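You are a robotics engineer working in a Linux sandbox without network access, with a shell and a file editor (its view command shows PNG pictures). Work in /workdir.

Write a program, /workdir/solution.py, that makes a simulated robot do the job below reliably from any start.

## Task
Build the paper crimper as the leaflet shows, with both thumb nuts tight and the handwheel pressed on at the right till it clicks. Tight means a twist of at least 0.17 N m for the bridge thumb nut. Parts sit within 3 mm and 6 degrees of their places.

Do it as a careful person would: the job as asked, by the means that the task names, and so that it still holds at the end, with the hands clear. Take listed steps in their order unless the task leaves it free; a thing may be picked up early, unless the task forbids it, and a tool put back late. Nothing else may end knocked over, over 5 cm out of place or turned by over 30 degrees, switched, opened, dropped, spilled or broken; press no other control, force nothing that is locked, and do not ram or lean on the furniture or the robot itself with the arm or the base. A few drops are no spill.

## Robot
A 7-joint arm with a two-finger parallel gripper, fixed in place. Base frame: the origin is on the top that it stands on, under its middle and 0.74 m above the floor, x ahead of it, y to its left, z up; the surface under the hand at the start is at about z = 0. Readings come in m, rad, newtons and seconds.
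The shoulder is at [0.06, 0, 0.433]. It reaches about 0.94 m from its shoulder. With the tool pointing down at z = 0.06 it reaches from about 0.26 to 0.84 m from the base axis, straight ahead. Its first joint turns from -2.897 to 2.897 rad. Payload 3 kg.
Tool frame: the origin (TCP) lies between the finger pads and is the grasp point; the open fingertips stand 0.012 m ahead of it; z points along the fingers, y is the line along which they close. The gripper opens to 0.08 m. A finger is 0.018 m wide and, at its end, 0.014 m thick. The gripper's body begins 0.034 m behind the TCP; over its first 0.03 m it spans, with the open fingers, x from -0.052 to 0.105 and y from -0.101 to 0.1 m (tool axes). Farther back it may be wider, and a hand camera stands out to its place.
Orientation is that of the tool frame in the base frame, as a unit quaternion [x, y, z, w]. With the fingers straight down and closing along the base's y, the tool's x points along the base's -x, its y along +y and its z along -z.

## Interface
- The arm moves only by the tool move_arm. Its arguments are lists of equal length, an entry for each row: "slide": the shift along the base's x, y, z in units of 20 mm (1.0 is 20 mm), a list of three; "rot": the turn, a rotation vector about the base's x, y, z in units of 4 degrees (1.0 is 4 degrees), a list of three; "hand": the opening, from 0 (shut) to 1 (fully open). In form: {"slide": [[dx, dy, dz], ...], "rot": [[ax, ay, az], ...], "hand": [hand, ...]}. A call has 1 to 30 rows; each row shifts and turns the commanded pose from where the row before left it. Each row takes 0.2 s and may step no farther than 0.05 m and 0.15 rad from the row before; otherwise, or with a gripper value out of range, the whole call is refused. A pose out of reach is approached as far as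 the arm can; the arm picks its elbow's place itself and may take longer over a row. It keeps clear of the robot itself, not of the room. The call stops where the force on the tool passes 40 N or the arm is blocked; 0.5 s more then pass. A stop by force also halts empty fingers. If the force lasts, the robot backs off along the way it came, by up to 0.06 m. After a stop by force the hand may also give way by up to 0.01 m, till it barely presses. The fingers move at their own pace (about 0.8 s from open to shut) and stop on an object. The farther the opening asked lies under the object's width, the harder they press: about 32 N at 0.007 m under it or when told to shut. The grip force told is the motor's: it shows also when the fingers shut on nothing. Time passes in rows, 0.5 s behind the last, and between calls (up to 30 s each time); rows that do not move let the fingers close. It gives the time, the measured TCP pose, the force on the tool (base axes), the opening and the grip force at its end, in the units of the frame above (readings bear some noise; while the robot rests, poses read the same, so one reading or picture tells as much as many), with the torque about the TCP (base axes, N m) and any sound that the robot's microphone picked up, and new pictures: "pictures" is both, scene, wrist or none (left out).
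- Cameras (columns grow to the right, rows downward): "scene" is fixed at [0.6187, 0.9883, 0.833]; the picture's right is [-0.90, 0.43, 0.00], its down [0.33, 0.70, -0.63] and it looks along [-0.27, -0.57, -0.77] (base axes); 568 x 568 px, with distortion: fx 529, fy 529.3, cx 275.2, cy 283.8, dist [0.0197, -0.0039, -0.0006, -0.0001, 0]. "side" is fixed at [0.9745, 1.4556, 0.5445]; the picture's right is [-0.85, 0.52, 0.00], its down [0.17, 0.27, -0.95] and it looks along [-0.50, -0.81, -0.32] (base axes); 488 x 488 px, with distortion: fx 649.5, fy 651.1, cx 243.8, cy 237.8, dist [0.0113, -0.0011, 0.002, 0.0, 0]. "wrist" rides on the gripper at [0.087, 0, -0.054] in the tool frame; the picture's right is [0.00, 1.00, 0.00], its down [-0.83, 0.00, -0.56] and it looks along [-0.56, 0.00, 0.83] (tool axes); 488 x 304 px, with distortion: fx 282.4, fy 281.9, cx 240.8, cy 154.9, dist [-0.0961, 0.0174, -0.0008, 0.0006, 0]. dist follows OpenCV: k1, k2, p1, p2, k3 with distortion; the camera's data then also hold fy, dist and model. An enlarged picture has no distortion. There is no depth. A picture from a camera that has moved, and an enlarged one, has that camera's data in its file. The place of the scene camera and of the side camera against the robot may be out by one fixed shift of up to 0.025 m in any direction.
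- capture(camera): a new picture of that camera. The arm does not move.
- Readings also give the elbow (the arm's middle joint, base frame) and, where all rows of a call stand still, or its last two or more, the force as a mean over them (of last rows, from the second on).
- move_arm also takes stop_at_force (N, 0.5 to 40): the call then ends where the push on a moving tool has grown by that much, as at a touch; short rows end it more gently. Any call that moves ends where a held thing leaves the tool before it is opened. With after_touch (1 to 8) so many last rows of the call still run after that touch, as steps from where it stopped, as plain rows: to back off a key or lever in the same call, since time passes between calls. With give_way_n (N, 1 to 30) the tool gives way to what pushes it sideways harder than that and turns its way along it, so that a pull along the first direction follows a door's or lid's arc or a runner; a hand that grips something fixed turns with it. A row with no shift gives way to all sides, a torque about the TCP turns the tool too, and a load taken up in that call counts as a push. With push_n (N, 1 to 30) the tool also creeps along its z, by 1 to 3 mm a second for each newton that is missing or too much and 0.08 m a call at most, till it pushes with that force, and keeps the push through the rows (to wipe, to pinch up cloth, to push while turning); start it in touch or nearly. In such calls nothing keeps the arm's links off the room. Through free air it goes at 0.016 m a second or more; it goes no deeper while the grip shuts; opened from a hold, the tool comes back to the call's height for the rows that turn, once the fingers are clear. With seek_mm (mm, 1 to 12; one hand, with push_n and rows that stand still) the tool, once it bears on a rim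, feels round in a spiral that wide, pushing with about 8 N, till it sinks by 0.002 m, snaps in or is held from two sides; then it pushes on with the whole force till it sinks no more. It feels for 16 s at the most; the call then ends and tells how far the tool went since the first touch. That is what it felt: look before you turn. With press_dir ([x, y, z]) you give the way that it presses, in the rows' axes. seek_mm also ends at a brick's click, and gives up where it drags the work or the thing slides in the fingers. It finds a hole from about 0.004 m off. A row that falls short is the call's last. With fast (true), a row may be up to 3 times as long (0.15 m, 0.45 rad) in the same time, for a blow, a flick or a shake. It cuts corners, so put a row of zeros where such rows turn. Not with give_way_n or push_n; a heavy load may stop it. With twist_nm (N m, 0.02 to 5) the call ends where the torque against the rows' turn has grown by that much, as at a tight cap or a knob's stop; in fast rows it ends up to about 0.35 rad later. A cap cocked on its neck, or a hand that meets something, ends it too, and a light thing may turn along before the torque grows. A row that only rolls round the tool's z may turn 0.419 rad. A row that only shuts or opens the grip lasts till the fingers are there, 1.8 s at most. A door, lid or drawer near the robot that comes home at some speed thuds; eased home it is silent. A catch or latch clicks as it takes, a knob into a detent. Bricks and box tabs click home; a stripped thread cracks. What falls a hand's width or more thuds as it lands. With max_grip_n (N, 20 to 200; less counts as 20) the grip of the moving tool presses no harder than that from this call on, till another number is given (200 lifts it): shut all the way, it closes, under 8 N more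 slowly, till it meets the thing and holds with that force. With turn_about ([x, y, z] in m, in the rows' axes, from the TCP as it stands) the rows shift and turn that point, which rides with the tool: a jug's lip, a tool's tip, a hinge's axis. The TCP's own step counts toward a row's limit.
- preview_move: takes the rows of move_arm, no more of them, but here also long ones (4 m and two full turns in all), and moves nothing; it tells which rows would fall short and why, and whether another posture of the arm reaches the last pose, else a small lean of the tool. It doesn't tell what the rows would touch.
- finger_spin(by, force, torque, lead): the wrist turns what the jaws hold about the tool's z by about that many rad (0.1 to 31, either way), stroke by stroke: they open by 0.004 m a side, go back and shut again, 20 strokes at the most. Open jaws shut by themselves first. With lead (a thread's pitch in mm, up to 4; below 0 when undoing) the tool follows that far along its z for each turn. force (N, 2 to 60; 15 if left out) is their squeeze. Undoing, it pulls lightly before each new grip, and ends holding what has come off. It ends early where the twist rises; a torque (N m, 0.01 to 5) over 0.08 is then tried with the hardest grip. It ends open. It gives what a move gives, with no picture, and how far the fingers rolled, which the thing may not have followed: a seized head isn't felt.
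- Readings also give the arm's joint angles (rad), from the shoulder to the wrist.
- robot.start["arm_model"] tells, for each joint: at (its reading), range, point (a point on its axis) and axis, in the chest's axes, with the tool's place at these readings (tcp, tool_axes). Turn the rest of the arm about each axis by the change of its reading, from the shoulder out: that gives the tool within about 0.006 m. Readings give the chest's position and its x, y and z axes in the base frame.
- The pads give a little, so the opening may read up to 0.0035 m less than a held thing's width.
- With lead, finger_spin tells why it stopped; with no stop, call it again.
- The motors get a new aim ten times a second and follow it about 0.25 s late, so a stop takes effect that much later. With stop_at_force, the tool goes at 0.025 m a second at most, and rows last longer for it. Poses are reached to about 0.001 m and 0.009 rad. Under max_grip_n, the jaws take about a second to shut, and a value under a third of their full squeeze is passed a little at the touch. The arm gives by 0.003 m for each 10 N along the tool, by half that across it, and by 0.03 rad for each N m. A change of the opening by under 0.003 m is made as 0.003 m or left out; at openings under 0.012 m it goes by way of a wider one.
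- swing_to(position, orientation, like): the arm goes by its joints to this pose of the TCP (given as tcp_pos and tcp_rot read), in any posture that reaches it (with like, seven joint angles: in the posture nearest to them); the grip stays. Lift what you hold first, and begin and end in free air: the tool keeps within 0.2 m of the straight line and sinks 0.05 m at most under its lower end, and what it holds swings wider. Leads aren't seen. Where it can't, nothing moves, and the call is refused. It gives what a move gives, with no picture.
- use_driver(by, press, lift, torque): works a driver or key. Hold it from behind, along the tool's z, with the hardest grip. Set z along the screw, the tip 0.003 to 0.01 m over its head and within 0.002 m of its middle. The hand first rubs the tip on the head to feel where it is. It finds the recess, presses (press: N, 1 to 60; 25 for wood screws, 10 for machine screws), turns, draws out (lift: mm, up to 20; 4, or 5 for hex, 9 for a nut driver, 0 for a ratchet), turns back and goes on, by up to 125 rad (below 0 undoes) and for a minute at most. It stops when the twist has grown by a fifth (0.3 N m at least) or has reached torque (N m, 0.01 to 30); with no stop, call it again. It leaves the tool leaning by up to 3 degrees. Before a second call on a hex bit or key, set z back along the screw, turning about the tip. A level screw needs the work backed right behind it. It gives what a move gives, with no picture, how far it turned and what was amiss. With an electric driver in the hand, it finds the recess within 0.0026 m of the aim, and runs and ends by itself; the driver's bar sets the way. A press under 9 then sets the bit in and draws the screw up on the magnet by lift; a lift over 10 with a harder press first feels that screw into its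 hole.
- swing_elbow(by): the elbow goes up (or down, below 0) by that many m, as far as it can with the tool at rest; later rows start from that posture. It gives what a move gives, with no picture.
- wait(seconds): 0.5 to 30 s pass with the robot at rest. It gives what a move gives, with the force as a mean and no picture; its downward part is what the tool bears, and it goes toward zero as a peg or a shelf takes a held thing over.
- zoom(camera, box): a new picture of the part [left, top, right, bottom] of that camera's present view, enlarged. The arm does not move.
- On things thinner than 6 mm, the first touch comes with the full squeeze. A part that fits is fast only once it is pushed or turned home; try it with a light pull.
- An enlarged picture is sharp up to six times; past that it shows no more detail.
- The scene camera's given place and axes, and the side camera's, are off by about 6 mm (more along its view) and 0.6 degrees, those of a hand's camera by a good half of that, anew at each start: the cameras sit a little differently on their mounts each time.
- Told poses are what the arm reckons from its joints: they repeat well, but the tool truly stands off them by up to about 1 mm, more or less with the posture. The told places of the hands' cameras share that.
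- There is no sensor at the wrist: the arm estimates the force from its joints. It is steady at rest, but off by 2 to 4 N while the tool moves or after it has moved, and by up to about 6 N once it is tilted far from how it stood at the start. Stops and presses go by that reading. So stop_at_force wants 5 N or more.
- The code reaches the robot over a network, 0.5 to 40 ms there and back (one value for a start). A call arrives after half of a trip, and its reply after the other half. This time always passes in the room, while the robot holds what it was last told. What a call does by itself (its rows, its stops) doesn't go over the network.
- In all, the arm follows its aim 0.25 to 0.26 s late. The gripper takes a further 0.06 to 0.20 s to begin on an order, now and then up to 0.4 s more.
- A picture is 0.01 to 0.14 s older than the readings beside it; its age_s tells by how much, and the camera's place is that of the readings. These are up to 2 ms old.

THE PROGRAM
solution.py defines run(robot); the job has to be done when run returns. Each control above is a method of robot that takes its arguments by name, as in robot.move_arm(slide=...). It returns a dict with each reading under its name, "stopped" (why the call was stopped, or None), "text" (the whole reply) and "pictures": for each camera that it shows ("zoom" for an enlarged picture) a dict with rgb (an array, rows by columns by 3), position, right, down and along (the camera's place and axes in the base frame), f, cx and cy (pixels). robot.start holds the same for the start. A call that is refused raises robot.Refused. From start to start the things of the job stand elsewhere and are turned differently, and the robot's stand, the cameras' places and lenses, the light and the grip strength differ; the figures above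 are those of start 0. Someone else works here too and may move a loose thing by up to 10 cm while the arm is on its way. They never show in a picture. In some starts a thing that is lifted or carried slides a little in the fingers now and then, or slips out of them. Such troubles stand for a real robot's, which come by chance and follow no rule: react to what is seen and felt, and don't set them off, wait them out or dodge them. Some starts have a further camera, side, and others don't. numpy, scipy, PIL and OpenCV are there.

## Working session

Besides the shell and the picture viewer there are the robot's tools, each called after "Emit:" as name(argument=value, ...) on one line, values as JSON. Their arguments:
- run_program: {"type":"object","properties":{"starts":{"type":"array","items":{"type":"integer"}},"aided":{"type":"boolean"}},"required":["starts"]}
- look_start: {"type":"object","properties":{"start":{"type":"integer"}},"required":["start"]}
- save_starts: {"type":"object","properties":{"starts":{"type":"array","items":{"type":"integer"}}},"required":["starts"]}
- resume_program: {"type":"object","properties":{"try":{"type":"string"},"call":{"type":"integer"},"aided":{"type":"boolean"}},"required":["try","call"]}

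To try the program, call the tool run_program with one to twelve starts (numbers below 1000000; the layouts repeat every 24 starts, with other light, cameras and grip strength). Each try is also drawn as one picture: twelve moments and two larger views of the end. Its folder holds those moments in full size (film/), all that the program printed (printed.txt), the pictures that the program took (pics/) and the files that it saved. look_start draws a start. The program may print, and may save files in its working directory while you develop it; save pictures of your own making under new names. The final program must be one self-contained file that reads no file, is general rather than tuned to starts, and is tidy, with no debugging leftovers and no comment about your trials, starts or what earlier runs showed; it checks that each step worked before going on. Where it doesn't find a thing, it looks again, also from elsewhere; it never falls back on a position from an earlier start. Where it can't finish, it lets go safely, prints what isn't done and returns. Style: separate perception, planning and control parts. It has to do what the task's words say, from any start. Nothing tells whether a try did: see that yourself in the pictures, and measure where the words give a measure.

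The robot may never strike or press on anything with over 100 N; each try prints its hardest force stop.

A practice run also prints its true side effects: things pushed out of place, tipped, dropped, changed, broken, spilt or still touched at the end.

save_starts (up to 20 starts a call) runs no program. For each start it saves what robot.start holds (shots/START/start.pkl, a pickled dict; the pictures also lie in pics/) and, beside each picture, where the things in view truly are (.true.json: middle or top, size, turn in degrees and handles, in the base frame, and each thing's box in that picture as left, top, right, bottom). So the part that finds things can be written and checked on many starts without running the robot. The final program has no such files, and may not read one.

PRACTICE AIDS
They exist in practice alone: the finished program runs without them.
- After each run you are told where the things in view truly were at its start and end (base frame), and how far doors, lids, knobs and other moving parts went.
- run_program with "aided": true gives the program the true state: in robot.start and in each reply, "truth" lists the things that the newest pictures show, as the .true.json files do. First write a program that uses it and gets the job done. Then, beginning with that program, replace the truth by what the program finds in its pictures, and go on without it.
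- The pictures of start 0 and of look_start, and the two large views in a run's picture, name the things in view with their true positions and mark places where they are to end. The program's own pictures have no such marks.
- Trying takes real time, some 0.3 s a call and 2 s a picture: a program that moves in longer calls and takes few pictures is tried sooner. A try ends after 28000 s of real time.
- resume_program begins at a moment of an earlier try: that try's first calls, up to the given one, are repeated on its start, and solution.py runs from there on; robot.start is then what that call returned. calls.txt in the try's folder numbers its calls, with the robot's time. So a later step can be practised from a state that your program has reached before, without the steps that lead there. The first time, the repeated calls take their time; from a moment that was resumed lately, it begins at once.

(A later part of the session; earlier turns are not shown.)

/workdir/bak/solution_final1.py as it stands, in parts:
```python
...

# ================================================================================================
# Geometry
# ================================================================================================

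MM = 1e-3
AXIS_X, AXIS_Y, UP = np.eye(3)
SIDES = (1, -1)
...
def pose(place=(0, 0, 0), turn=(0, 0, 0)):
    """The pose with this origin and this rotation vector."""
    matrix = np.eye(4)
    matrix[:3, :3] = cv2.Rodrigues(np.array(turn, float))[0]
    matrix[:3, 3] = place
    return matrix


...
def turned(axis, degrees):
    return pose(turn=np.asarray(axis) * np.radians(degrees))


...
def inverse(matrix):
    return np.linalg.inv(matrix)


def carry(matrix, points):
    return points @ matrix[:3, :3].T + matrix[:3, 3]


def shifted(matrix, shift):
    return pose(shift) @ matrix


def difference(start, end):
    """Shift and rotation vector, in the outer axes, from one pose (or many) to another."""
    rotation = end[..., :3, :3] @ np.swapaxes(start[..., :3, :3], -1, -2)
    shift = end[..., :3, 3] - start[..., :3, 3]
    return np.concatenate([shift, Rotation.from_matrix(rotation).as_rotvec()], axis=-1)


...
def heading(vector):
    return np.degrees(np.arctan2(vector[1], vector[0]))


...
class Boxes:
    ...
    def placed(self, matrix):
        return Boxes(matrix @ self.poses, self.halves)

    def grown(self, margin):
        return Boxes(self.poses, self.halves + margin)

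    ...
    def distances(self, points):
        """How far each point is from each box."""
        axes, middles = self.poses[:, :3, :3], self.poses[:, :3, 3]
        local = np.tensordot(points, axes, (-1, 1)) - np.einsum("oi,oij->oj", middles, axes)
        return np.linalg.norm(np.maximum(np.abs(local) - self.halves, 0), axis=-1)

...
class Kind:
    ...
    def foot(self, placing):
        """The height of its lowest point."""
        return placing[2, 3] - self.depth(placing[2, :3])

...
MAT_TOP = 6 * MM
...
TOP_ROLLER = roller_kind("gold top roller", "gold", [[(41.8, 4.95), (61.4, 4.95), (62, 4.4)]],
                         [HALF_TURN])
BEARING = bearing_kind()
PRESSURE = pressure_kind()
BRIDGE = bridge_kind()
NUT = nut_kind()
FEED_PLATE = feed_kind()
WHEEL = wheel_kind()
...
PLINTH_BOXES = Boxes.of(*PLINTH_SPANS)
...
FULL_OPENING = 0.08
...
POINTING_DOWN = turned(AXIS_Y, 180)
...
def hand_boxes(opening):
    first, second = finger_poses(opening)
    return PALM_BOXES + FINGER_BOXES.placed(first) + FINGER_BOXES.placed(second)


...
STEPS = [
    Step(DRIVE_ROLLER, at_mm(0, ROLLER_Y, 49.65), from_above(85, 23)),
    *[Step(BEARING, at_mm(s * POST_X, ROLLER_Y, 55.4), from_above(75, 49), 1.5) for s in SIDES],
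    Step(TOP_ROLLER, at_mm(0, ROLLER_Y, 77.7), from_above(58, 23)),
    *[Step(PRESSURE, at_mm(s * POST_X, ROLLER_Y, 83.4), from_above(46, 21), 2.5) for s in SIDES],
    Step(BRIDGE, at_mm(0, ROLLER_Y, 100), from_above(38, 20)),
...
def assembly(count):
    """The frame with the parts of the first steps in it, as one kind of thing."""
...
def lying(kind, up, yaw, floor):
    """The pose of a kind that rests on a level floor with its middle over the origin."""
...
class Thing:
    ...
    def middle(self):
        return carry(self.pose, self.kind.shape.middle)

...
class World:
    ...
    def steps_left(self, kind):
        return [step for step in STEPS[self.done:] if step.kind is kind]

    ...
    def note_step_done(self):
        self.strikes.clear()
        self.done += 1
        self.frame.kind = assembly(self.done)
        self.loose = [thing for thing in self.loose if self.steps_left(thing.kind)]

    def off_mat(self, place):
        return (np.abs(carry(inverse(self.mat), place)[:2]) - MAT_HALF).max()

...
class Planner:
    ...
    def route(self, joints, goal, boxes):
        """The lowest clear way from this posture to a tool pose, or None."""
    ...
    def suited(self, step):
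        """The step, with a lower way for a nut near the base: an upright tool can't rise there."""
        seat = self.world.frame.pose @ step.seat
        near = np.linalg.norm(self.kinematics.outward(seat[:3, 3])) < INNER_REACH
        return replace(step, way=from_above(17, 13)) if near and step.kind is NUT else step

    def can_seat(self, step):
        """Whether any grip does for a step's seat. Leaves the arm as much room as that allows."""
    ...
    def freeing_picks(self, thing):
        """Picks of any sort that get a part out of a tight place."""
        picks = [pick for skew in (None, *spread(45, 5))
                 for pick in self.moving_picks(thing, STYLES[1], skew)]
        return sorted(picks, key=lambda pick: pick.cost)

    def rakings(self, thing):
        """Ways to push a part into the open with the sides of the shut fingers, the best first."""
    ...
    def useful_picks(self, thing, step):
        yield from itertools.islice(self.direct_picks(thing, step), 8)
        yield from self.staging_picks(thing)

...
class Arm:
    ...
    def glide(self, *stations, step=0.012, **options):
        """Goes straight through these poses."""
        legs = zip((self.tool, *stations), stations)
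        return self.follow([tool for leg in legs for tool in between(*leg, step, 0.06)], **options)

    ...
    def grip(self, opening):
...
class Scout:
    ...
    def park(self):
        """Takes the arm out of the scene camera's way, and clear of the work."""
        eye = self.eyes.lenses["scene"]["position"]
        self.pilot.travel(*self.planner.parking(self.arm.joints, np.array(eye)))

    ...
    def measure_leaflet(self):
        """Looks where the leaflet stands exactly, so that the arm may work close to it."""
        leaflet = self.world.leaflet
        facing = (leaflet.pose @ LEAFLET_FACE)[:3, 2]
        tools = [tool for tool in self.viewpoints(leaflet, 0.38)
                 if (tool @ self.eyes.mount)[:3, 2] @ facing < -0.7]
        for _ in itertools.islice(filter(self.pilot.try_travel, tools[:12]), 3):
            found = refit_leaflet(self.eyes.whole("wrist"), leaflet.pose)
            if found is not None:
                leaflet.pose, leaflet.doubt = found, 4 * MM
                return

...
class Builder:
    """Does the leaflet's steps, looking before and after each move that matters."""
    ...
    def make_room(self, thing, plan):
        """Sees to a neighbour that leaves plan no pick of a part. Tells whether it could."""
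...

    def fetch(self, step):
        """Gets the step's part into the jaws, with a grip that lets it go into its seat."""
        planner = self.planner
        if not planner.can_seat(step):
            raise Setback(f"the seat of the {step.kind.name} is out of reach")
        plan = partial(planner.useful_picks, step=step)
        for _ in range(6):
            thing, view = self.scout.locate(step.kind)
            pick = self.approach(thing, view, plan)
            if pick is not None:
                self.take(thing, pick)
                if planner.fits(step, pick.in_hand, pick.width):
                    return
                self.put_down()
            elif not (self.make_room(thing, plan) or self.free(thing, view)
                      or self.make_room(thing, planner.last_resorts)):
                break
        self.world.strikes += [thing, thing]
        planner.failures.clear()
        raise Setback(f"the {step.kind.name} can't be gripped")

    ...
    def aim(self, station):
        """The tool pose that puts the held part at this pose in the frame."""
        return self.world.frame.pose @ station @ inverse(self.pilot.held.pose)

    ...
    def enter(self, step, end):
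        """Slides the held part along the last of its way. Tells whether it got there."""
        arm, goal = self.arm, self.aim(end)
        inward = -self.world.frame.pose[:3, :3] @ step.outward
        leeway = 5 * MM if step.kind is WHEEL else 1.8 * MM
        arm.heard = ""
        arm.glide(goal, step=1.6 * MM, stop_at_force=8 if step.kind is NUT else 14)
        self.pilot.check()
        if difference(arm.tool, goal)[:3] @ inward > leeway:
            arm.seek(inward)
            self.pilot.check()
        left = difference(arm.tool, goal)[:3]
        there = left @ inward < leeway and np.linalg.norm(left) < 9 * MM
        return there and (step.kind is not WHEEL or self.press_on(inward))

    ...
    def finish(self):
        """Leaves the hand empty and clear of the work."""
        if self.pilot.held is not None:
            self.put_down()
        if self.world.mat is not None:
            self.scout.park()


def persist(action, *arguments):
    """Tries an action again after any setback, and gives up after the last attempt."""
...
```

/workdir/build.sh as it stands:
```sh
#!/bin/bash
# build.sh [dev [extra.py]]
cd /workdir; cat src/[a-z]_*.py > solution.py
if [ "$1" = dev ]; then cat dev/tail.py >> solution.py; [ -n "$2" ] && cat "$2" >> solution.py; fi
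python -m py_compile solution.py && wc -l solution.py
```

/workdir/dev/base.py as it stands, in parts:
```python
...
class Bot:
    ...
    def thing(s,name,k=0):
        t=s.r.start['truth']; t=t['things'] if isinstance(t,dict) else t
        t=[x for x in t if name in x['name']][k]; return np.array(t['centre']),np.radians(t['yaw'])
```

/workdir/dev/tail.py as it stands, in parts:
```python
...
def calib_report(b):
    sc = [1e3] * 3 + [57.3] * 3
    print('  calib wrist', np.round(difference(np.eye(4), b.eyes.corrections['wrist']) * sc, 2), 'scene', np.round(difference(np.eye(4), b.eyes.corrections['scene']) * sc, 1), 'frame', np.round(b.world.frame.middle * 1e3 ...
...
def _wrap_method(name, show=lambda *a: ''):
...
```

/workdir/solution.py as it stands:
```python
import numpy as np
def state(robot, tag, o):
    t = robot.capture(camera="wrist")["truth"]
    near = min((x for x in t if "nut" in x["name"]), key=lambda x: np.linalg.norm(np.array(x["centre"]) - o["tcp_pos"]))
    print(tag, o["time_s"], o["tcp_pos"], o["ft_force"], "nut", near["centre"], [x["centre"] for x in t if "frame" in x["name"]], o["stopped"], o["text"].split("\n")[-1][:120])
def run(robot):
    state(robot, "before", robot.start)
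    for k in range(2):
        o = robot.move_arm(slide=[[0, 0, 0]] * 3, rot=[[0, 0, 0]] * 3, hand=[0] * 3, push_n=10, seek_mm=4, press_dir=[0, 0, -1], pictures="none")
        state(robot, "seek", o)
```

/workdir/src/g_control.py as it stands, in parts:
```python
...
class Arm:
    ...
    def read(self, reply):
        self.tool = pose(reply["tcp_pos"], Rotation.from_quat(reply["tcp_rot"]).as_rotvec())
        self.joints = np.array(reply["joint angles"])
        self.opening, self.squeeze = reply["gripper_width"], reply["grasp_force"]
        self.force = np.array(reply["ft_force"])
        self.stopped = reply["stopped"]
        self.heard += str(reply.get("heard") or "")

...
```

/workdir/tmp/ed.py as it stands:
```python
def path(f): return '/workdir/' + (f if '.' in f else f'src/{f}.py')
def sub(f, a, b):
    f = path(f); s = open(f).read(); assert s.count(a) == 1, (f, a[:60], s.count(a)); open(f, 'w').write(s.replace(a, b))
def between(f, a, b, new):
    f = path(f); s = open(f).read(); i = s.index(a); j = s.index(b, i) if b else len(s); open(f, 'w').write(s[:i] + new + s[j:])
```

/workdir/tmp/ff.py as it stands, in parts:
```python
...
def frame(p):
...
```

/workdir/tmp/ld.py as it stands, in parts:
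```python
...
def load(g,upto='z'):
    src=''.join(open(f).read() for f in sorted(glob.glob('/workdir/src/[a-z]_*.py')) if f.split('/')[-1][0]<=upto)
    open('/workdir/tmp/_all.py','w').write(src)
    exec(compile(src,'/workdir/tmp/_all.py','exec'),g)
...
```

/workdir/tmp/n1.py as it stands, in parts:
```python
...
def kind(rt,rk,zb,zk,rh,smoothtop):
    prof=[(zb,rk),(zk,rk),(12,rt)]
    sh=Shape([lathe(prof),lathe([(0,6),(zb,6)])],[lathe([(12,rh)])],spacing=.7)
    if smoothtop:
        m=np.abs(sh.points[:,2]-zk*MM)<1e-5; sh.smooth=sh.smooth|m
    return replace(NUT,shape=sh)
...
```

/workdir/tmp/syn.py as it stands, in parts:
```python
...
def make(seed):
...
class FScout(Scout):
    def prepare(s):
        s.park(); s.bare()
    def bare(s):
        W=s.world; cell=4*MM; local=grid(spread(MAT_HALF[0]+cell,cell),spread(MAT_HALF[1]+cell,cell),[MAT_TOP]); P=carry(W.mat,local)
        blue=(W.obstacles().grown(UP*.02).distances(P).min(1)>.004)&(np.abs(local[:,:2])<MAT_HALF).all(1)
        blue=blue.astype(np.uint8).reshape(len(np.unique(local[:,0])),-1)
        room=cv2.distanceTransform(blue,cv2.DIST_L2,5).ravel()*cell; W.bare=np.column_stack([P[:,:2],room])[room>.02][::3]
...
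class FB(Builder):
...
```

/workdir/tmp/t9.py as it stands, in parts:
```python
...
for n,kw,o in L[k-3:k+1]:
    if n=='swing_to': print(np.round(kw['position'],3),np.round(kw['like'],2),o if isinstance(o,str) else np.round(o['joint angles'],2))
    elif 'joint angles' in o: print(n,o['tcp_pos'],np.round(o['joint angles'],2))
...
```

```bash
cd /workdir; cp bak/solution_final1.py solution.py; cd tmp; cat > foot.py <<'E'
from syn import *
from s37 import desc2
KS={'nut':(NUT,7),'wheel':(WHEEL,10),'bear':(BEARING,1),'press':(PRESSURE,4),'top':(TOP_ROLLER,3),'feed':(FEED_PLATE,9),'bridge':(BRIDGE,6)}
def case(seed,name):
    k,done=KS[name]; start,W,i=make(seed); r=np.random.default_rng(seed+7); W.done=done; W.frame.kind=assembly(done)
    W.loose=[t for t in W.loose if W.steps_left(t.kind)]; th=next(t for t in W.loose if t.kind is k)
    true=W.leaflet.pose; fx=carry(inverse(true),W.frame.middle)[0]
    while True:
        x=np.clip(fx+r.uniform(-.17,.17),-.2,.2); up=k.rests[r.integers(len(k.rests))] if k not in (NUT,WHEEL) else (k.rests[0]*r.choice([-1,1]) if k is NUT else k.rests[r.integers(1,3)])
        T=true@pose((x,-.2,0))@lying(k,up,r.uniform(0,360) if k is not TOP_ROLLER else r.uniform(-3,3),0)
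        pts=np.vstack([h.points for h in k.shape.hulls]); L=carry(inverse(true)@T,pts)
        room=(-.095+np.maximum(L[:,2]-.002,0)*.577-L[:,1]).min()-r.uniform(0,.001)
        T=shifted(T,true[:3,1]*room); th.pose=T
        if W.off_mat(th.middle)<0: th.pose=shifted(T,UP*MAT_TOP)
        if np.hypot(*th.middle[:2])>.25 and PLINTH_BOXES.grown(UP*.1).distances(th.middle).min()>.03: break
        fx+=.01*np.sign(carry(inverse(true),np.array([.5,.3,0.]))[0]-fx+1e-9); 
        if r.random()<.02: return None
    W.leaflet.pose=true@pose((r.normal()*.002,r.normal()*.0015,0))
    b=FB(start,W); b.scout.bare(); b.scout.park(); return b,W,b.planner,th,b.planner.suited(STEPS[done]),i
def options(b,P,th,step):
    for tag,f in (('U',lambda:itertools.islice(P.useful_picks(th,step),6)),('F',lambda:P.freeing_picks(th)),('R',lambda:P.rakings(th))):
        for p in f():
            if P.route(b.arm.joints,p.stand_off,hand_boxes(.08)) is not None: return tag
    return '-'
if __name__=='__main__':
  name=sys.argv[1]
  for seed in range(*map(int,sys.argv[2].split(':'))):
    c=case(seed,name)
    if c is None: continue
    b,W,P,th,step,i=c; P.can_seat(step); res=''; t0=time.time()
    for d in (4,2,0,-2):
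        W.leaflet.doubt=d*MM; res+=options(b,P,th,step)
        if res[-1]!='-': break
    print(name,seed,f'L{i}',res,f'frame {np.linalg.norm((th.middle-W.frame.middle)[:2])*1e3:.0f} offmat {W.off_mat(th.middle)*1e3:.0f} {time.time()-t0:.0f}s',flush=True)
E
sed -i 's/for doubt,dy in .*/for doubt,dy in ((2*MM,0),(0,0),(0,-2*MM),(-2*MM,-2*MM)):/' s37.py; python s37.py; (timeout 500 python foot.py nut 0:24 > f1.out 2>&1 &  timeout 500 python foot.py wheel 0:16 > f2.out 2>&1; wait); cat f1.out f2.out
```

```text
== 0.002 0 nut gap [-0.00452285]
useful 0s
free 4s
    yaw173 p-10 r0 at[556. -78.  19.] [ 0.  0. 25.] 7.1 True True
    yaw173 p-10 r0 at[555. -78.  19.] [ 0.  0. 25.] 7.2 True True
    yaw173 p-10 r0 at[556. -78.  19.] [ 0.  0. 25.] 7.5 True True
    yaw173 p-10 r0 at[555. -78.  19.] [ 0.  0. 25.] 7.7 True True
rake 0s
== 0 0 nut gap [-0.0017908]
useful 0s
free 5s
    yaw173 p-10 r0 at[556. -78.  19.] [ 0.  0. 25.] 6.9 True True
    yaw168 p-10 r0 at[555. -78.  19.] [ 0.  0. 25.] 7.0 True True
    yaw173 p-10 r0 at[555. -78.  19.] [ 0.  0. 25.] 7.0 True True
    yaw168 p-10 r0 at[556. -78.  19.] [ 0.  0. 25.] 7.1 True True
rake 0s
== 0 -0.002 nut gap [-0.00378806]
useful 1s
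free 4s
    yaw173 p-10 r0 at[556. -78.  19.] [ 0.  0. 25.] 7.0 True True
    yaw173 p-10 r0 at[555. -78.  19.] [ 0.  0. 25.] 7.2 True True
    yaw173 p-10 r0 at[556. -78.  19.] [ 0.  0. 25.] 7.5 True True
    yaw173 p-10 r0 at[555. -78.  19.] [ 0.  0. 25.] 7.7 True True
rake 0s
== -0.002 -0.002 nut gap [-0.00105601]
useful 0s
free 4s
    yaw173 p-10 r0 at[556. -78.  19.] [ 0.  0. 25.] 6.8 True True
    yaw168 p-10 r0 at[555. -78.  19.] [ 0.  0. 25.] 6.9 True True
    yaw173 p-10 r0 at[555. -78.  19.] [ 0.  0. 25.] 7.0 True True
    yaw168 p-10 r0 at[556. -78.  19.] [ 0.  0. 25.] 7.1 True True
rake 0s
nut 0 L20 ---- frame 148 offmat 61 13s
nut 1 L11 F frame 241 offmat 64 3s
nut 2 L20 -U frame 209 offmat 62 4s
nut 3 L19 F frame 287 offmat 56 8s
nut 4 L17 ---- frame 299 offmat 78 11s
nut 5 L16 U frame 221 offmat -3 1s
nut 6 L10 U frame 223 offmat 53 1s
nut 7 L22 U frame 203 offmat 80 1s
nut 8 L17 -U frame 222 offmat 36 4s
nut 9 L10 ---- frame 112 offmat 24 12s
nut 10 L18 F frame 285 offmat 53 3s
nut 11 L3 F frame 177 offmat 87 3s
nut 12 L14 --F frame 298 offmat 77 11s
nut 13 L21 -U frame 184 offmat 65 10s
nut 14 L3 -U frame 228 offmat 61 7s
nut 15 L22 -U frame 280 offmat 33 3s
nut 16 L12 --U frame 271 offmat 23 9s
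nut 17 L17 U frame 262 offmat 81 1s
nut 18 L21 U frame 232 offmat 61 1s
nut 19 L14 ---- frame 157 offmat 31 9s
nut 20 L21 -F frame 313 offmat 71 12s
nut 21 L7 F frame 208 offmat 110 3s
nut 22 L18 F frame 170 offmat 12 3s
nut 23 L0 U frame 192 offmat 71 1s
wheel 0 L20 F frame 140 offmat 53 21s
wheel 1 L11 U frame 228 offmat 51 1s
wheel 2 L20 U frame 202 offmat 54 60s
wheel 3 L19 U frame 276 offmat 43 1s
wheel 4 L17 U frame 292 offmat 70 1s
wheel 5 L16 U frame 213 offmat -11 4s
wheel 6 L10 U frame 216 offmat 44 1s
wheel 7 L22 U frame 196 offmat 72 3s
wheel 8 L17 U frame 214 offmat 27 1s
wheel 9 L10 ---- frame 104 offmat 16 50s
wheel 10 L18 U frame 274 offmat 40 1s
wheel 11 L3 F frame 164 offmat 74 16s
wheel 12 L14 U frame 285 offmat 64 1s
wheel 13 L21 U frame 172 offmat 52 1s
wheel 14 L3 U frame 216 offmat 48 2s
wheel 15 L22 U frame 272 offmat 25 0s
```

```bash
cd /workdir; cmp solution.py bak/solution_final1.py && diff -rq src bak/src13 && echo unchanged; cd tmp; python - <<'E'
from ed import *
sub('i_job','''        """Slides the held part along the last of its way. Tells whether it got there."""
        arm, goal = self.arm, self.aim(end)
        inward = -self.world.frame.pose[:3, :3] @ step.outward
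        leeway = 5 * MM if step.kind is WHEEL else 1.8 * MM
''','''        """Slides the held part along the last of its way. Tells whether it got there.

        A nut is always felt onto its stud: on the stud's tip it stands only a little higher."""
        arm, goal = self.arm, self.aim(end)
        inward = -self.world.frame.pose[:3, :3] @ step.outward
        leeway = {WHEEL: 5, NUT: 1.2}.get(step.kind, 1.8) * MM
''')
sub('i_job','''        if difference(arm.tool, goal)[:3] @ inward > leeway:
''','''        if step.kind is NUT or difference(arm.tool, goal)[:3] @ inward > leeway:
''')
sub('i_job','''    def fetch(self, step):
''','''    def edge_closer(self, thing):
        """Lets the hand nearer to the leaflet, for a part at its foot. Tells whether it could."""
        leaflet = self.world.leaflet
        if leaflet is None or leaflet.doubt < 0:
            return False
        boxes = leaflet.kind.boxes.placed(leaflet.pose)
        if boxes.distances(thing.middle).min() > thing.kind.shape.radius + 0.02:
            return False
        if leaflet.doubt >= LEAFLET_DOUBT:
            self.scout.measure_leaflet()
        leaflet.doubt = leaflet.doubt / 2 - MM
        return True

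    def fetch(self, step):
''')
sub('i_job','''                      or self.make_room(thing, planner.last_resorts)):
''','''                      or self.make_room(thing, planner.last_resorts) or self.edge_closer(thing)):
''')
sub('h_scout','leaflet.pose, leaflet.doubt = found, 4 * MM','leaflet.pose, leaflet.doubt = found, LEAFLET_DOUBT')
sub('e_world','''# ================================================================================================

class Eyes:''','''# ================================================================================================

LEAFLET_DOUBT = 4 * MM    # how far the leaflet may be off once it has been measured


class Eyes:''')
sub('e_world','''        self.loose = [thing for thing in self.loose if self.steps_left(thing.kind)]
''','''        self.loose = [thing for thing in self.loose if self.steps_left(thing.kind)]
        if self.leaflet is not None:
            self.leaflet.doubt = max(self.leaflet.doubt, LEAFLET_DOUBT)
''')
E
cd ..; grep -n "def grown" -A6 src/*.py
cat > dev/x37.py <<'E'
def DEV(robot):
    first = pickle.load(open('/workdir/shots/13/start.pkl', 'rb'))
    pics = {n: robot.capture(camera=n)['pictures'][n] for n in ('scene', 'wrist')}
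    robot.start = {**robot.wait(seconds=0.5), 'arm_model': first['arm_model'], 'pictures': pics}
    b = Builder(robot); b.world.done = 8
    b.arm.grip(FULL_OPENING)
    b.arm.glide(pose((.35, .1, .4)) @ turned(UP, heading(b.arm.tool[:3, 1]) - 90) @ POINTING_DOWN, step=0.04)
    persist(b.scout.prepare)
    for step in STEPS[8:]:
        persist(b.do, b.planner.suited(step))
    b.finish()
    print('done', b.world.done)
E
./build.sh dev dev/x37.py
```

```text
unchanged
src/a_geometry.py:138:    def grown(self, margin):
src/a_geometry.py-139-        return Boxes(self.poses, self.halves + margin)
src/a_geometry.py-140-
src/a_geometry.py-141-    def lowest(self, carriers):
src/a_geometry.py-142-        """The height of the lowest corner, for each pose of what carries the boxes."""
src/a_geometry.py-143-        rows = (carriers[:, None] @ self.poses)[..., 2, :]
src/a_geometry.py-144-        return (rows[..., 3] - (np.abs(rows[..., :3]) * self.halves).sum(-1)).min(1)
2949 solution.py
```

Emit:
resume_program(try="064_start37", call=318)

```text
start 37: the program ran to its end; ended at 1309 s after 196 calls; force stops 0; side effects: none; picture: runs/070_start37/film.png
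truly, at the start (base frame, m): paper crimper frame middle [0.439, -0.192, 0.064], turned -79.0 degrees; silver drive roller middle [0.678, -0.16, 0.024], turned -104.0 degrees; gold top roller middle [0.23, -0.16, 0.024], turned -88.0 degrees; white bearing block middle [0.225, -0.288, 0.02], turned 85.0 degrees; black pressure block middle [0.219, -0.217, 0.014], turned 35.0 degrees; white bearing block middle [0.652, -0.247, 0.02], turned -126.0 degrees; black pressure block middle [0.564, -0.226, 0.014], turned -130.0 degrees; silver bridge middle [0.25, -0.35, 0.017], turned 0.0 degrees; black feed plate middle [0.644, -0.412, 0.019], turned 7.0 degrees; bridge thumb nut middle [0.138, -0.275, 0.012], turned 78.0 degrees; bridge thumb nut middle [0.76, -0.269, 0.012], turned -83.0 degrees; black handwheel middle [0.726, -0.35, 0.034], turned 177.0 degrees; blue project board middle [0.45, -0.27, 0.011], turned 0.0 degrees
truly, at the end (base frame, m): paper crimper frame middle [0.439, -0.192, 0.064], turned -79.0 degrees; silver drive roller middle [0.457, -0.197, 0.056], turned 11.0 degrees; gold top roller middle [0.456, -0.189, 0.084], turned 11.0 degrees; white bearing block middle [0.466, -0.239, 0.076], turned 101.0 degrees; white bearing block middle [0.446, -0.139, 0.076], turned -79.0 degrees; black pressure block middle [0.466, -0.239, 0.098], turned 101.0 degrees; silver bridge middle [0.455, -0.189, 0.11], turned 101.0 degrees; black feed plate middle [0.644, -0.412, 0.019], turned 7.0 degrees; bridge thumb nut middle [0.485, -0.235, 0.119], turned -87.0 degrees; bridge thumb nut middle [0.556, -0.076, 0.006], turned -17.0 degrees; black handwheel middle [0.726, -0.35, 0.034], turned 178.0 degrees; blue project board middle [0.45, -0.27, 0.011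], turned 0.0 degrees; paper crimper leaflet middle [0.516, 0.034, 0.133], turned -3.0 degrees
Setback: the frame isn't seen from enough sides.
Setback: the frame isn't seen from enough sides.
Setback: the frame isn't seen from enough sides.
Setback: the frame isn't seen from enough sides.
Setback: the frame isn't seen from enough sides.
Setback: the frame isn't seen from enough sides.
Setback: the frame isn't seen from enough sides.
Setback: the frame isn't seen from enough sides.
Setback: the frame isn't seen from enough sides.
Setback: the frame isn't seen from enough sides.
Setback: the frame isn't seen from enough sides.
Setback: the frame isn't seen from enough sides.
EXC Setback('too many setbacks')
MB 374 calls 196 sim 1309.0 cpu 392 wall 704
```

```bash
cd /workdir; grep -n "def calibrate_on_frame" -A28 src/*.py | cut -d- -f3-; grep -n "def catch_frame" -A14 src/*.py | cut -d- -f3-; diff -r src bak/src13 | head -70
```

```text
src/d_search.py:285:def calibrate_on_frame(shots, frame):
    """The wrist camera's correction and the frame's pose, from views and their blockers."""
    fits = [catch_frame(view, frame, blockers) for view, blockers in shots]
    for again in (True, False):
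        enough = max(0.5, 0.85 * max(found.support for found in fits))
        sightings = [(view, 0, found) for (view, _), found in zip(shots, fits)
                     if found.support > enough]
        if len(sightings) < 3:
            raise Setback("the frame isn't seen from enough sides")
        correction, (placing,) = calibrate(
            sightings, [(frame, stiffness((20, 20, 1), (0.2, 0.2, 5)))],
            stiffness((3, 3, 3), (0.5, 0.5, 0.5)), (0.3 * MM, 1e-3))
        for number, (view, blockers) in enumerate(shots * again):
            expected = view.camera @ inverse(view.camera @ correction) @ placing
            found = refit_frame(view, FRAME, expected, stiffness((4, 4, 4), (1, 1, 1)),
                                blockers, 2 * MM)
            fits[number] = max(fits[number], found, key=lambda found: found.support)
    return correction, placing


def spots_around(place, radius, kind):
    steps = spread(radius, search_step(kind))
    offsets = grid(steps, steps)
    return place[:2] + offsets[np.linalg.norm(offsets, axis=1) <= radius]


def spots_on(mat, margin, step):
    """Places on the mat and within a margin around it."""
    local = grid(spread(MAT_HALF[0] + margin, step), spread(MAT_HALF[1] + margin, step), [0])
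src/d_search.py:245:def catch_frame(view, guess, blockers):
    """The fit of the bare frame in the picture of a camera that isn't calibrated yet."""
    placings = [guess @ turned(UP, yaw) for yaw in (0, -3, 3)]
    steps = spread(0.02, 2 * MM)
    shifts = grid(steps, steps, [0]) @ view.camera[:3, :3].T
    rough = refit([view], FRAME, placings, shifts, stiffness((8, 8, 8), (0.7, 0.7, 2)), blockers)
    return refit_frame(view, FRAME, rough.pose, stiffness((8, 8, 8), (2, 2, 2)), blockers, 2.5 * MM)


def refit_seated(view, step, frame, blockers):
    """The fit of a part that is in its seat, or on the last stretch of its way there."""
    way = frame[:3, :3] @ step.way[-1] * MM
    shifts = np.linspace(0 * way, way, int(np.linalg.norm(way) / MM))
    seat, prior = frame @ step.seat, stiffness((1, 1, 2), (2, 2, 2), frame)
    short = refit([view], step.kind, [seat], shifts, prior, blockers)
diff -r src/e_world.py bak/src13/e_world.py
5,7d4
< LEAFLET_DOUBT = 4 * MM    # how far the leaflet may be off once it has been measured
< 
< 
149,150d145
<         if self.leaflet is not None:
<             self.leaflet.doubt = max(self.leaflet.doubt, LEAFLET_DOUBT)
diff -r src/h_scout.py bak/src13/h_scout.py
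100c100
<                 leaflet.pose, leaflet.doubt = found, LEAFLET_DOUBT
---
>                 leaflet.pose, leaflet.doubt = found, 4 * MM
diff -r src/i_job.py bak/src13/i_job.py
123,135d122
<     def edge_closer(self, thing):
<         """Lets the hand nearer to the leaflet, for a part at its foot. Tells whether it could."""
<         leaflet = self.world.leaflet
<         if leaflet is None or leaflet.doubt < 0:
<             return False
<         boxes = leaflet.kind.boxes.placed(leaflet.pose)
<         if boxes.distances(thing.middle).min() > thing.kind.shape.radius + 0.02:
<             return False
<         if leaflet.doubt >= LEAFLET_DOUBT:
<             self.scout.measure_leaflet()
<         leaflet.doubt = leaflet.doubt / 2 - MM
<         return True
< 
151c138
<                       or self.make_room(thing, planner.last_resorts) or self.edge_closer(thing)):
---
>                       or self.make_room(thing, planner.last_resorts)):
220,222c207
<         """Slides the held part along the last of its way. Tells whether it got there.
< 
<         A nut is always felt onto its stud: on the stud's tip it stands only a little higher."""
---
>         """Slides the held part along the last of its way. Tells whether it got there."""
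225c210
<         leeway = {WHEEL: 5, NUT: 1.2}.get(step.kind, 1.8) * MM
---
>         leeway = 5 * MM if step.kind is WHEEL else 1.8 * MM
229c214
<         if step.kind is NUT or difference(arm.tool, goal)[:3] @ inward > leeway:
---
>         if difference(arm.tool, goal)[:3] @ inward > leeway:
```

```bash
cd /workdir; python - <<'E'
s=open('dev/x37.py').read()
s=s.replace("    persist(b.scout.prepare)\n","""    global FRAME
    bare = FRAME; [assembly(n) for n in range(12)]
    FRAME = assembly(8)
    try: b.scout.prepare()
    finally: FRAME = bare
    calib_report(b.scout)
""")
s+="_wrap_method('edge_closer', lambda s, th: f'{s.world.leaflet.doubt} {np.round(s.world.leaflet.pose[:3, 3] * 1e3)}')\n"
open('dev/x37.py','w').write(s)
E
./build.sh dev dev/x37.py
```

```text
2955 solution.py
```

Emit:
resume_program(try="064_start37", call=318)

```text
start 37: the program ran to its end; ended at 1220 s after 212 calls; force stops 0; side effects: none; picture: runs/071_start37/film.png
truly, at the start (base frame, m): paper crimper frame middle [0.439, -0.192, 0.064], turned -79.0 degrees; silver drive roller middle [0.678, -0.16, 0.024], turned -104.0 degrees; gold top roller middle [0.23, -0.16, 0.024], turned -88.0 degrees; white bearing block middle [0.225, -0.288, 0.02], turned 85.0 degrees; black pressure block middle [0.219, -0.217, 0.014], turned 35.0 degrees; white bearing block middle [0.652, -0.247, 0.02], turned -126.0 degrees; black pressure block middle [0.564, -0.226, 0.014], turned -130.0 degrees; silver bridge middle [0.25, -0.35, 0.017], turned 0.0 degrees; black feed plate middle [0.644, -0.412, 0.019], turned 7.0 degrees; bridge thumb nut middle [0.138, -0.275, 0.012], turned 78.0 degrees; bridge thumb nut middle [0.76, -0.269, 0.012], turned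 -83.0 degrees; black handwheel middle [0.726, -0.35, 0.034], turned 177.0 degrees; blue project board middle [0.45, -0.27, 0.011], turned 0.0 degrees
truly, at the end (base frame, m): paper crimper frame middle [0.439, -0.192, 0.064], turned -79.0 degrees; silver drive roller middle [0.457, -0.196, 0.056], turned 12.0 degrees; gold top roller middle [0.455, -0.189, 0.084], turned 11.0 degrees; white bearing block middle [0.466, -0.239, 0.076], turned 101.0 degrees; white bearing block middle [0.445, -0.139, 0.076], turned -79.0 degrees; black pressure block middle [0.466, -0.239, 0.098], turned 101.0 degrees; silver bridge middle [0.455, -0.188, 0.11], turned 102.0 degrees; black feed plate middle [0.407, -0.199, 0.063], turned -79.0 degrees; bridge thumb nut middle [0.485, -0.235, 0.119], turned -86.0 degrees; bridge thumb nut middle [0.427, -0.143, 0.119], turned 126.0 degrees; black handwheel middle [0.471, -0.265, 0.056], turned 12.0 degrees; paper crimper leaflet middle [0.516, 0.034, 0.133], turned -3.0 degrees; blue project board middle [0.45, -0.27, 0.011], turned 0.0 degrees
Setback: the jaws didn't get round the feed plate.
done 11
MB 616 calls 212 sim 1220.4 cpu 129 wall 628
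```

```bash
cd /workdir; grep -v "^  #[0-9]* \[" runs/071_start37/dev.txt | cut -c1-200 | head -70
```

```text
#5 t701 prepare 
  calib wrist [-0.88 -1.26 -3.39  0.23  0.49  0.12] scene [-4.1 18.8  7.4  0.1  0.2  0.3] frame [ 439.3 -194.3   66.7] -78.9
#30 t776 do ===== 8 thumb nut
  #32 ID0 thumb nut q0.80 up[0. 0. 1.] hd-3 
#32 t786 edge_closer 0.004 [518.  33.   0.]
  #37 ID1 thumb nut q0.90 up[-0. -0.  1.] hd17 
#42 t801 take thumb nut p-10 r-0 w24 [ 0. 12.] c7.0
#48 t811 put_down 
  #60 ID2 thumb nut q0.92 up[0. 0. 1.] hd151 
#65 t835 take thumb nut p0 r0 w24 [0. 7.] c0.5
#80 t856 enter 
  #81 move_arm {'stop_at_force': 8} z0.1327 f[0.2, 1.9, 0.6] w0.0241  row 5: the force on the tool changed by as 
  #82 move_arm {'push_n': 10, 'seek_mm': 4, 'press_dir': [0.006312262389377995, -0.005069355286552422, -0.9999672279532499]} z0.1326 f[-0.2, 3.5, 0.9] w0.0238  row 3: it sank and bears again, or is he
#86 t871 tighten 
  #93 finger_spin {'by': np.float64(14.975538596521458), 'force': 60, 'torque': 0.3, 'lead': 1.0} z0.1303 f[-0.2, 0.8, -1.1] w0.0382  None fingers rolled: 14.975 strokes: 6
  #94 finger_spin {'by': np.float64(14.975538596521458), 'force': 60, 'torque': 0.3, 'lead': 1.0} z0.1288 f[0.6, 1.5, 0.0] w0.0382  None fingers rolled: 14.975 strokes: 6
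  #95 finger_spin {'by': np.float64(14.975538596521458), 'force': 60, 'torque': 0.3, 'lead': 1.0} z0.1276 f[0.9, 1.2, 0.4] w0.0378  the twist at the wrist rose to the torque  fingers rolled: 3.997 str
  #96 finger_spin {'by': 1.0, 'force': 60, 'torque': 0.3, 'lead': 1.0} z0.1275 f[0.6, 1.1, 0.6] w0.0378  the twist at the wrist rose to the torque  fingers rolled: 0.017 strokes: 2
#99 t1045 do ===== 9 feed plate
  #103 ID3 feed plate q0.77 up[-0.  0.  1.] hd7 
#108 t1057 take feed plate p-10 r0 w56 [0. 6.] c0.7
Setback: the jaws didn't get round the feed plate.
#115 t1068 do ===== 9 feed plate
#115 t1068 survey 
  #128 ID4 feed plate q0.69 up[-0.1  0.1  1. ] hd10 
#138 t1099 take feed plate p1 r6 w60 [0. 0.] c0.6
#144 t1108 put_down 
  #155 ID5 feed plate q0.69 up[ 0. -0.  1.] hd60 
#160 t1132 take feed plate p-10 r0 w56 [0. 3.] c0.8
#175 t1161 enter 
  #176 move_arm {'stop_at_force': 14} z0.087 f[-0.5, 1.1, 2.2] w0.0554  row 9: the force on the tool changed by as 
  #177 move_arm {'push_n': 10, 'seek_mm': 4, 'press_dir': [-0.0037852799480524637, -0.0010473185855430537, -0.9999922873600054]} z0.074 f[0.1, 2.6, 2.7] w0.0554  row 3: it sank and bears again, or is 
#180 t1171 do ===== 10 handwheel
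  #184 ID6 handwheel q0.72 up[-0.  0.  1.] hd-0 
#193 t1189 take handwheel p10 r-15 w50 [0. 6.] c2.8
#207 t1211 enter 
  #208 move_arm {'stop_at_force': 14} z0.0635 f[0.7, -0.9, -1.1] w0.049  None heard: snap
#211 t1219 finish 
done 11
MB 616 calls 212 sim 1220.4 cpu 129 wall 628
```

```bash
cd /workdir; ./build.sh dev
```

```text
2937 solution.py
```

Emit:
run_program(starts=[46,37])

```text
start 46: the program ran to its end; ended at 1113 s after 471 calls; force stops 0; side effects: none; picture: runs/072_start46/film.png
truly, at the start (base frame, m): paper crimper frame middle [0.263, 0.473, 0.064], turned 90.0 degrees; silver drive roller middle [0.165, 0.701, 0.024], turned -10.0 degrees; gold top roller middle [0.165, 0.253, 0.024], turned 0.0 degrees; white bearing block middle [0.192, 0.349, 0.02], turned -78.0 degrees; black pressure block middle [0.327, 0.175, 0.014], turned -1.0 degrees; white bearing block middle [0.383, 0.521, 0.02], turned 67.0 degrees; black pressure block middle [0.211, 0.727, 0.014], turned -92.0 degrees; silver bridge middle [0.355, 0.273, 0.017], turned 90.0 degrees; black feed plate middle [0.325, 0.618, 0.019], turned -137.0 degrees; bridge thumb nut middle [0.28, 0.262, 0.012], turned 135.0 degrees; bridge thumb nut middle [0.301, 0.73, 0.012], turned 81.0 degrees; black handwheel middle [0.355, 0.749, 0.034], turned -90.0 degrees
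truly, at the end (base frame, m): paper crimper frame middle [0.263, 0.473, 0.064], turned 90.0 degrees; silver drive roller middle [0.245, 0.48, 0.056], turned -180.0 degrees; gold top roller middle [0.244, 0.473, 0.084], turned -180.0 degrees; white bearing block middle [0.245, 0.422, 0.076], turned -90.0 degrees; black pressure block middle [0.245, 0.524, 0.098], turned 89.0 degrees; white bearing block middle [0.245, 0.524, 0.076], turned 90.0 degrees; black pressure block middle [0.245, 0.422, 0.098], turned -90.0 degrees; silver bridge middle [0.246, 0.474, 0.11], turned 90.0 degrees; black feed plate middle [0.295, 0.473, 0.063], turned 90.0 degrees; bridge thumb nut middle [0.226, 0.524, 0.119], turned -153.0 degrees; bridge thumb nut middle [0.264, 0.422, 0.119], turned -111.0 degrees; black handwheel middle [0.245, 0.55, 0.056], turned -180.0 degrees; paper crimper leaflet middle [-0.058, 0.437, 0.133], turned 100.0 degrees
Setback: the gold top roller has left the jaws.
Setback: the black pressure block has left the jaws.
Setback: the handwheel has left the jaws.
The paper crimper is built.
MB 805 calls 471 sim 1113.3 cpu 200 wall 1494

start 37: the program ran to its end; ended at 934 s after 360 calls; force stops 0; side effects: none; picture: runs/072_start37/film.png
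truly, at the start (base frame, m): paper crimper frame middle [0.439, -0.192, 0.064], turned -79.0 degrees; silver drive roller middle [0.678, -0.16, 0.024], turned -104.0 degrees; gold top roller middle [0.23, -0.16, 0.024], turned -88.0 degrees; white bearing block middle [0.225, -0.288, 0.02], turned 85.0 degrees; black pressure block middle [0.219, -0.217, 0.014], turned 35.0 degrees; white bearing block middle [0.652, -0.247, 0.02], turned -126.0 degrees; black pressure block middle [0.564, -0.226, 0.014], turned -130.0 degrees; silver bridge middle [0.25, -0.35, 0.017], turned 0.0 degrees; black feed plate middle [0.644, -0.412, 0.019], turned 7.0 degrees; bridge thumb nut middle [0.138, -0.275, 0.012], turned 78.0 degrees; bridge thumb nut middle [0.76, -0.269, 0.012], turned -83.0 degrees; black handwheel middle [0.726, -0.35, 0.034], turned 177.0 degrees; blue project board middle [0.45, -0.27, 0.011], turned 0.0 degrees
truly, at the end (base frame, m): paper crimper frame middle [0.439, -0.193, 0.064], turned -79.0 degrees; silver drive roller middle [0.457, -0.196, 0.056], turned 11.0 degrees; gold top roller middle [0.456, -0.189, 0.084], turned 12.0 degrees; white bearing block middle [0.466, -0.24, 0.076], turned 101.0 degrees; black pressure block middle [0.446, -0.139, 0.098], turned 101.0 degrees; white bearing block middle [0.446, -0.139, 0.076], turned -79.0 degrees; black pressure block middle [0.466, -0.239, 0.098], turned 101.0 degrees; silver bridge middle [0.456, -0.189, 0.11], turned 101.0 degrees; black feed plate middle [0.406, -0.199, 0.063], turned -79.0 degrees; bridge thumb nut middle [0.427, -0.143, 0.119], turned 116.0 degrees; bridge thumb nut middle [0.484, -0.236, 0.119], turned 105.0 degrees; black handwheel middle [0.471, -0.265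, 0.056], turned 11.0 degrees; paper crimper leaflet middle [0.516, 0.034, 0.133], turned -3.0 degrees; blue project board middle [0.45, -0.27, 0.011], turned 0.0 degrees
The paper crimper is built.
MB 750 calls 360 sim 933.9 cpu 153 wall 1265
```

```bash
cd /workdir; cat > dev/probe.py <<'E'
def run(robot):
    print(robot.start["text"][:1200])
    robot.capture(camera="scene")
E
cp dev/probe.py solution.py; awk '$1>240' runs/064_start46/calls.txt | awk '{printf "%s %s %.1f; ", $1, $4, $2-p; p=$2}' | sed 's/move_arm/mv/g; s/swing_to/sw/g; s/[0-9]* zoom [0-9.]*; //g'; echo; grep -h "twist_nm" runs/072_start46/dev.txt | cut -c1-250;  grep -h "twist_nm" runs/0[4-7]*/dev.txt | wc -l;  grep -h "40 N\|passed\|blocked" runs/0[4-7]*/dev.txt | cut -c1-200 | head
```

```text
241 mv 408.3; 244 mv 3.8; 247 mv 1.5; 248 mv 1.5; 249 mv 8.0; 250 mv 1.5; 251 mv 1.1; 253 mv 1.4; 254 mv 2.0; 255 sw 5.3; 256 mv 0.9; 257 mv 2.2; 258 mv 0.9; 259 finger_spin 43.4; 260 finger_spin 53.2; 261 finger_spin 35.2; 262 finger_spin 15.1; 263 mv 0.9; 264 mv 1.1; 266 mv 2.3; 267 sw 2.7; 268 mv 1.4; 270 mv 2.9; 271 sw 3.9; 272 mv 0.9; 273 preview_move 0.0; 275 mv 1.9; 276 sw 1.0; 277 mv 1.0; 278 preview_move 0.0; 280 mv 1.6; 281 mv 1.6; 282 mv 2.1; 283 mv 0.9; 284 mv 1.1; 285 mv 1.5; 286 mv 1.6; 287 sw 5.6; 288 mv 0.9; 291 mv 3.6; 294 mv 1.5; 295 mv 1.6; 296 mv 6.3; 297 mv 1.5; 298 mv 1.1; 300 mv 1.2; 301 mv 0.8; 302 sw 4.9; 303 mv 1.0; 304 mv 2.1; 305 mv 1.0; 306 finger_spin 45.0; 307 finger_spin 64.3; 308 finger_spin 36.7; 309 finger_spin 15.6; 310 finger_spin 17.2; 311 finger_spin 12.5; 312 mv 0.9; 313 mv 1.2; 315 mv 2.1; 316 sw 2.1; 317 mv 1.1; 319 sw 7.9; 320 mv 0.9; 321 preview_move 0.0; 323 mv 2.1; 324 mv 1.5; 325 mv 2.1; 326 mv 0.9; 327 mv 1.6; 328 mv 1.5; 329 mv 1.4; 330 sw 3.6; 331 mv 0.9; 334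 mv 6.6; 337 mv 1.5; 338 mv 3.3; 339 mv 1.1; 340 mv 1.9; 342 sw 5.5; 344 sw 6.1; 345 mv 0.9; 346 preview_move 0.0; 348 mv 2.2; 349 mv 1.5; 350 mv 2.1; 351 mv 0.9; 352 mv 1.6; 353 mv 1.5; 355 mv 3.6; 356 sw 4.4; 357 mv 1.1; 359 mv 4.1; 360 mv 1.1; 361 mv 1.3; 362 mv 1.1; 363 sw 1.4; 365 sw 3.4; 366 mv 0.9; 367 preview_move 0.1; 369 mv 2.1; 370 mv 1.5; 371 mv 2.1; 372 mv 0.9; 373 mv 1.6; 374 mv 1.5; 375 mv 1.6; 376 sw 4.7; 377 mv 1.0; 380 mv 5.9; 383 mv 1.4; 384 mv 2.8; 385 mv 0.7; 386 mv 1.1; 387 mv 3.2; 388 sw 2.2; 
2
  #431 move_arm {'give_way_n': 8} z0.0517 f[2.7, -1.0, 0.0] w0.0  row 8: the force on the tool passed its li 
  #710 move_arm {'give_way_n': 8} z0.0512 f[0.4, -1.9, 1.3] w0.0  row 8: the force on the tool passed its li 
  #119 move_arm {} z0.03 f[-1.8, -0.1, 1.2] w0.0272  row 2: the force on the tool passed its li 
```

Emit:
resume_program(try="064_start46", call=249)

```text
start 46: the program ran to its end; ended at 426 s after 1 calls; force stops 0; side effects: crimp nut0 is still touched; picture: runs/073_start46/film.png
truly, at the start (base frame, m): paper crimper frame middle [0.263, 0.473, 0.064], turned 90.0 degrees; silver drive roller middle [0.165, 0.701, 0.024], turned -10.0 degrees; gold top roller middle [0.165, 0.253, 0.024], turned 0.0 degrees; white bearing block middle [0.192, 0.349, 0.02], turned -78.0 degrees; black pressure block middle [0.327, 0.175, 0.014], turned -1.0 degrees; white bearing block middle [0.383, 0.521, 0.02], turned 67.0 degrees; black pressure block middle [0.211, 0.727, 0.014], turned -92.0 degrees; silver bridge middle [0.355, 0.273, 0.017], turned 90.0 degrees; black feed plate middle [0.325, 0.618, 0.019], turned -137.0 degrees; bridge thumb nut middle [0.28, 0.262, 0.012], turned 135.0 degrees;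 bridge thumb nut middle [0.301, 0.73, 0.012], turned 81.0 degrees; black handwheel middle [0.355, 0.749, 0.034], turned -90.0 degrees
truly, at the end (base frame, m): paper crimper frame middle [0.263, 0.473, 0.064], turned 90.0 degrees; silver drive roller middle [0.245, 0.481, 0.056], turned 180.0 degrees; gold top roller middle [0.246, 0.472, 0.084], turned 180.0 degrees; white bearing block middle [0.245, 0.422, 0.076], turned -90.0 degrees; black pressure block middle [0.245, 0.524, 0.098], turned 89.0 degrees; white bearing block middle [0.246, 0.524, 0.076], turned 90.0 degrees; black pressure block middle [0.245, 0.422, 0.098], turned -90.0 degrees; silver bridge middle [0.246, 0.472, 0.11], turned 90.0 degrees; black feed plate middle [0.325, 0.618, 0.019], turned -138.0 degrees; bridge thumb nut middle [0.226, 0.524, 0.125], turned 22.0 degrees; bridge thumb nut middle [0.301, 0.73, 0.012], turned 81.0 degrees; black handwheel middle [0.355, 0.749, 0.034], turned -90.0 degrees; blue project board middle [0.275, 0.473, 0.011], turned 90.0 degrees; paper crimper leaflet middle [-0.058, 0.437, 0.133], turned 100.0 degrees
time_s: 425.9
tcp_pos: [0.2267, 0.5248, 0.1329]
tcp_rot: [-0.065, 0.998, -0.003, 0.002]
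ft_force: [0.9, -3.6, -2.2]
ft_torque: [0.01, -0.17, -0.02]
gripper_width: 0.0238
grasp_force: 27.1
joint angles: [1.981, 0.707, -0.661, 2.131, 0.812, 0.578, 0.59]
elbow: [0.0051, 0.254, 0.6308]
joints allow a turn about the tool's z of: [1.571, -5.411]
chest position: [0.0, 0.0001, 0.4331]
chest axes: [[1.0, 0.0, 0.0], [0.0, 1.0, 0.0], [0.0, 0.0, 1.0]]
```

Emit:
resume_program(try="064_start46", call=311)

```text
start 46: the program ran to its end; ended at 833 s after 1 calls; force stops 1, the hardest at 40 N; side effects: none; picture: runs/074_start46/film.png
truly, at the start (base frame, m): paper crimper frame middle [0.263, 0.473, 0.064], turned 90.0 degrees; silver drive roller middle [0.165, 0.701, 0.024], turned -10.0 degrees; gold top roller middle [0.165, 0.253, 0.024], turned 0.0 degrees; white bearing block middle [0.192, 0.349, 0.02], turned -78.0 degrees; black pressure block middle [0.327, 0.175, 0.014], turned -1.0 degrees; white bearing block middle [0.383, 0.521, 0.02], turned 67.0 degrees; black pressure block middle [0.211, 0.727, 0.014], turned -92.0 degrees; silver bridge middle [0.355, 0.273, 0.017], turned 90.0 degrees; black feed plate middle [0.325, 0.618, 0.019], turned -137.0 degrees; bridge thumb nut middle [0.28, 0.262, 0.012], turned 135.0 degrees; bridge thumb nut middle [0.301, 0.73, 0.012], turned 81.0 degrees; black handwheel middle [0.355, 0.749, 0.034], turned -90.0 degrees
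truly, at the end (base frame, m): paper crimper frame middle [0.263, 0.473, 0.064], turned 90.0 degrees; silver drive roller middle [0.245, 0.481, 0.056], turned -180.0 degrees; gold top roller middle [0.246, 0.472, 0.084], turned -180.0 degrees; white bearing block middle [0.246, 0.421, 0.076], turned -90.0 degrees; black pressure block middle [0.245, 0.524, 0.098], turned 89.0 degrees; white bearing block middle [0.245, 0.524, 0.076], turned 90.0 degrees; black pressure block middle [0.245, 0.421, 0.098], turned -90.0 degrees; silver bridge middle [0.246, 0.473, 0.11], turned 90.0 degrees; black feed plate middle [0.325, 0.618, 0.019], turned -138.0 degrees; bridge thumb nut middle [0.226, 0.524, 0.119], turned -129.0 degrees; bridge thumb nut middle [0.264, 0.422, 0.119], turned -88.0 degrees; black handwheel middle [0.356, 0.749, 0.034], turned -90.0 degrees; blue project board middle [0.275, 0.473, 0.011], turned 90.0 degrees; paper crimper leaflet middle [-0.058, 0.437, 0.133], turned 100.0 degrees
time_s: 833.1
tcp_pos: [0.2648, 0.4229, 0.1262]
tcp_rot: [-0.383, 0.924, 0.002, 0.003]
ft_force: [-1.2, 0.0, -0.3]
mean force: [-1.22, 0.09, -0.33]
ft_torque: [0.01, -0.05, 0.05]
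gripper_width: 0.0377
grasp_force: 0.1
joint angles: [0.96, 0.438, 0.122, 2.461, -0.211, 0.244, 0.49]
elbow: [0.1711, 0.1758, 0.6841]
chest position: [0.0, 0.0001, 0.4331]
chest axes: [[1.0, 0.0, 0.0], [0.0, 1.0, 0.0], [0.0, 0.0, 1.0]]
stops so far: 1, the hardest at 40 N
fingers rolled: 0.0
strokes: 2
stopped: the twist at the wrist rose to the torque asked for
```

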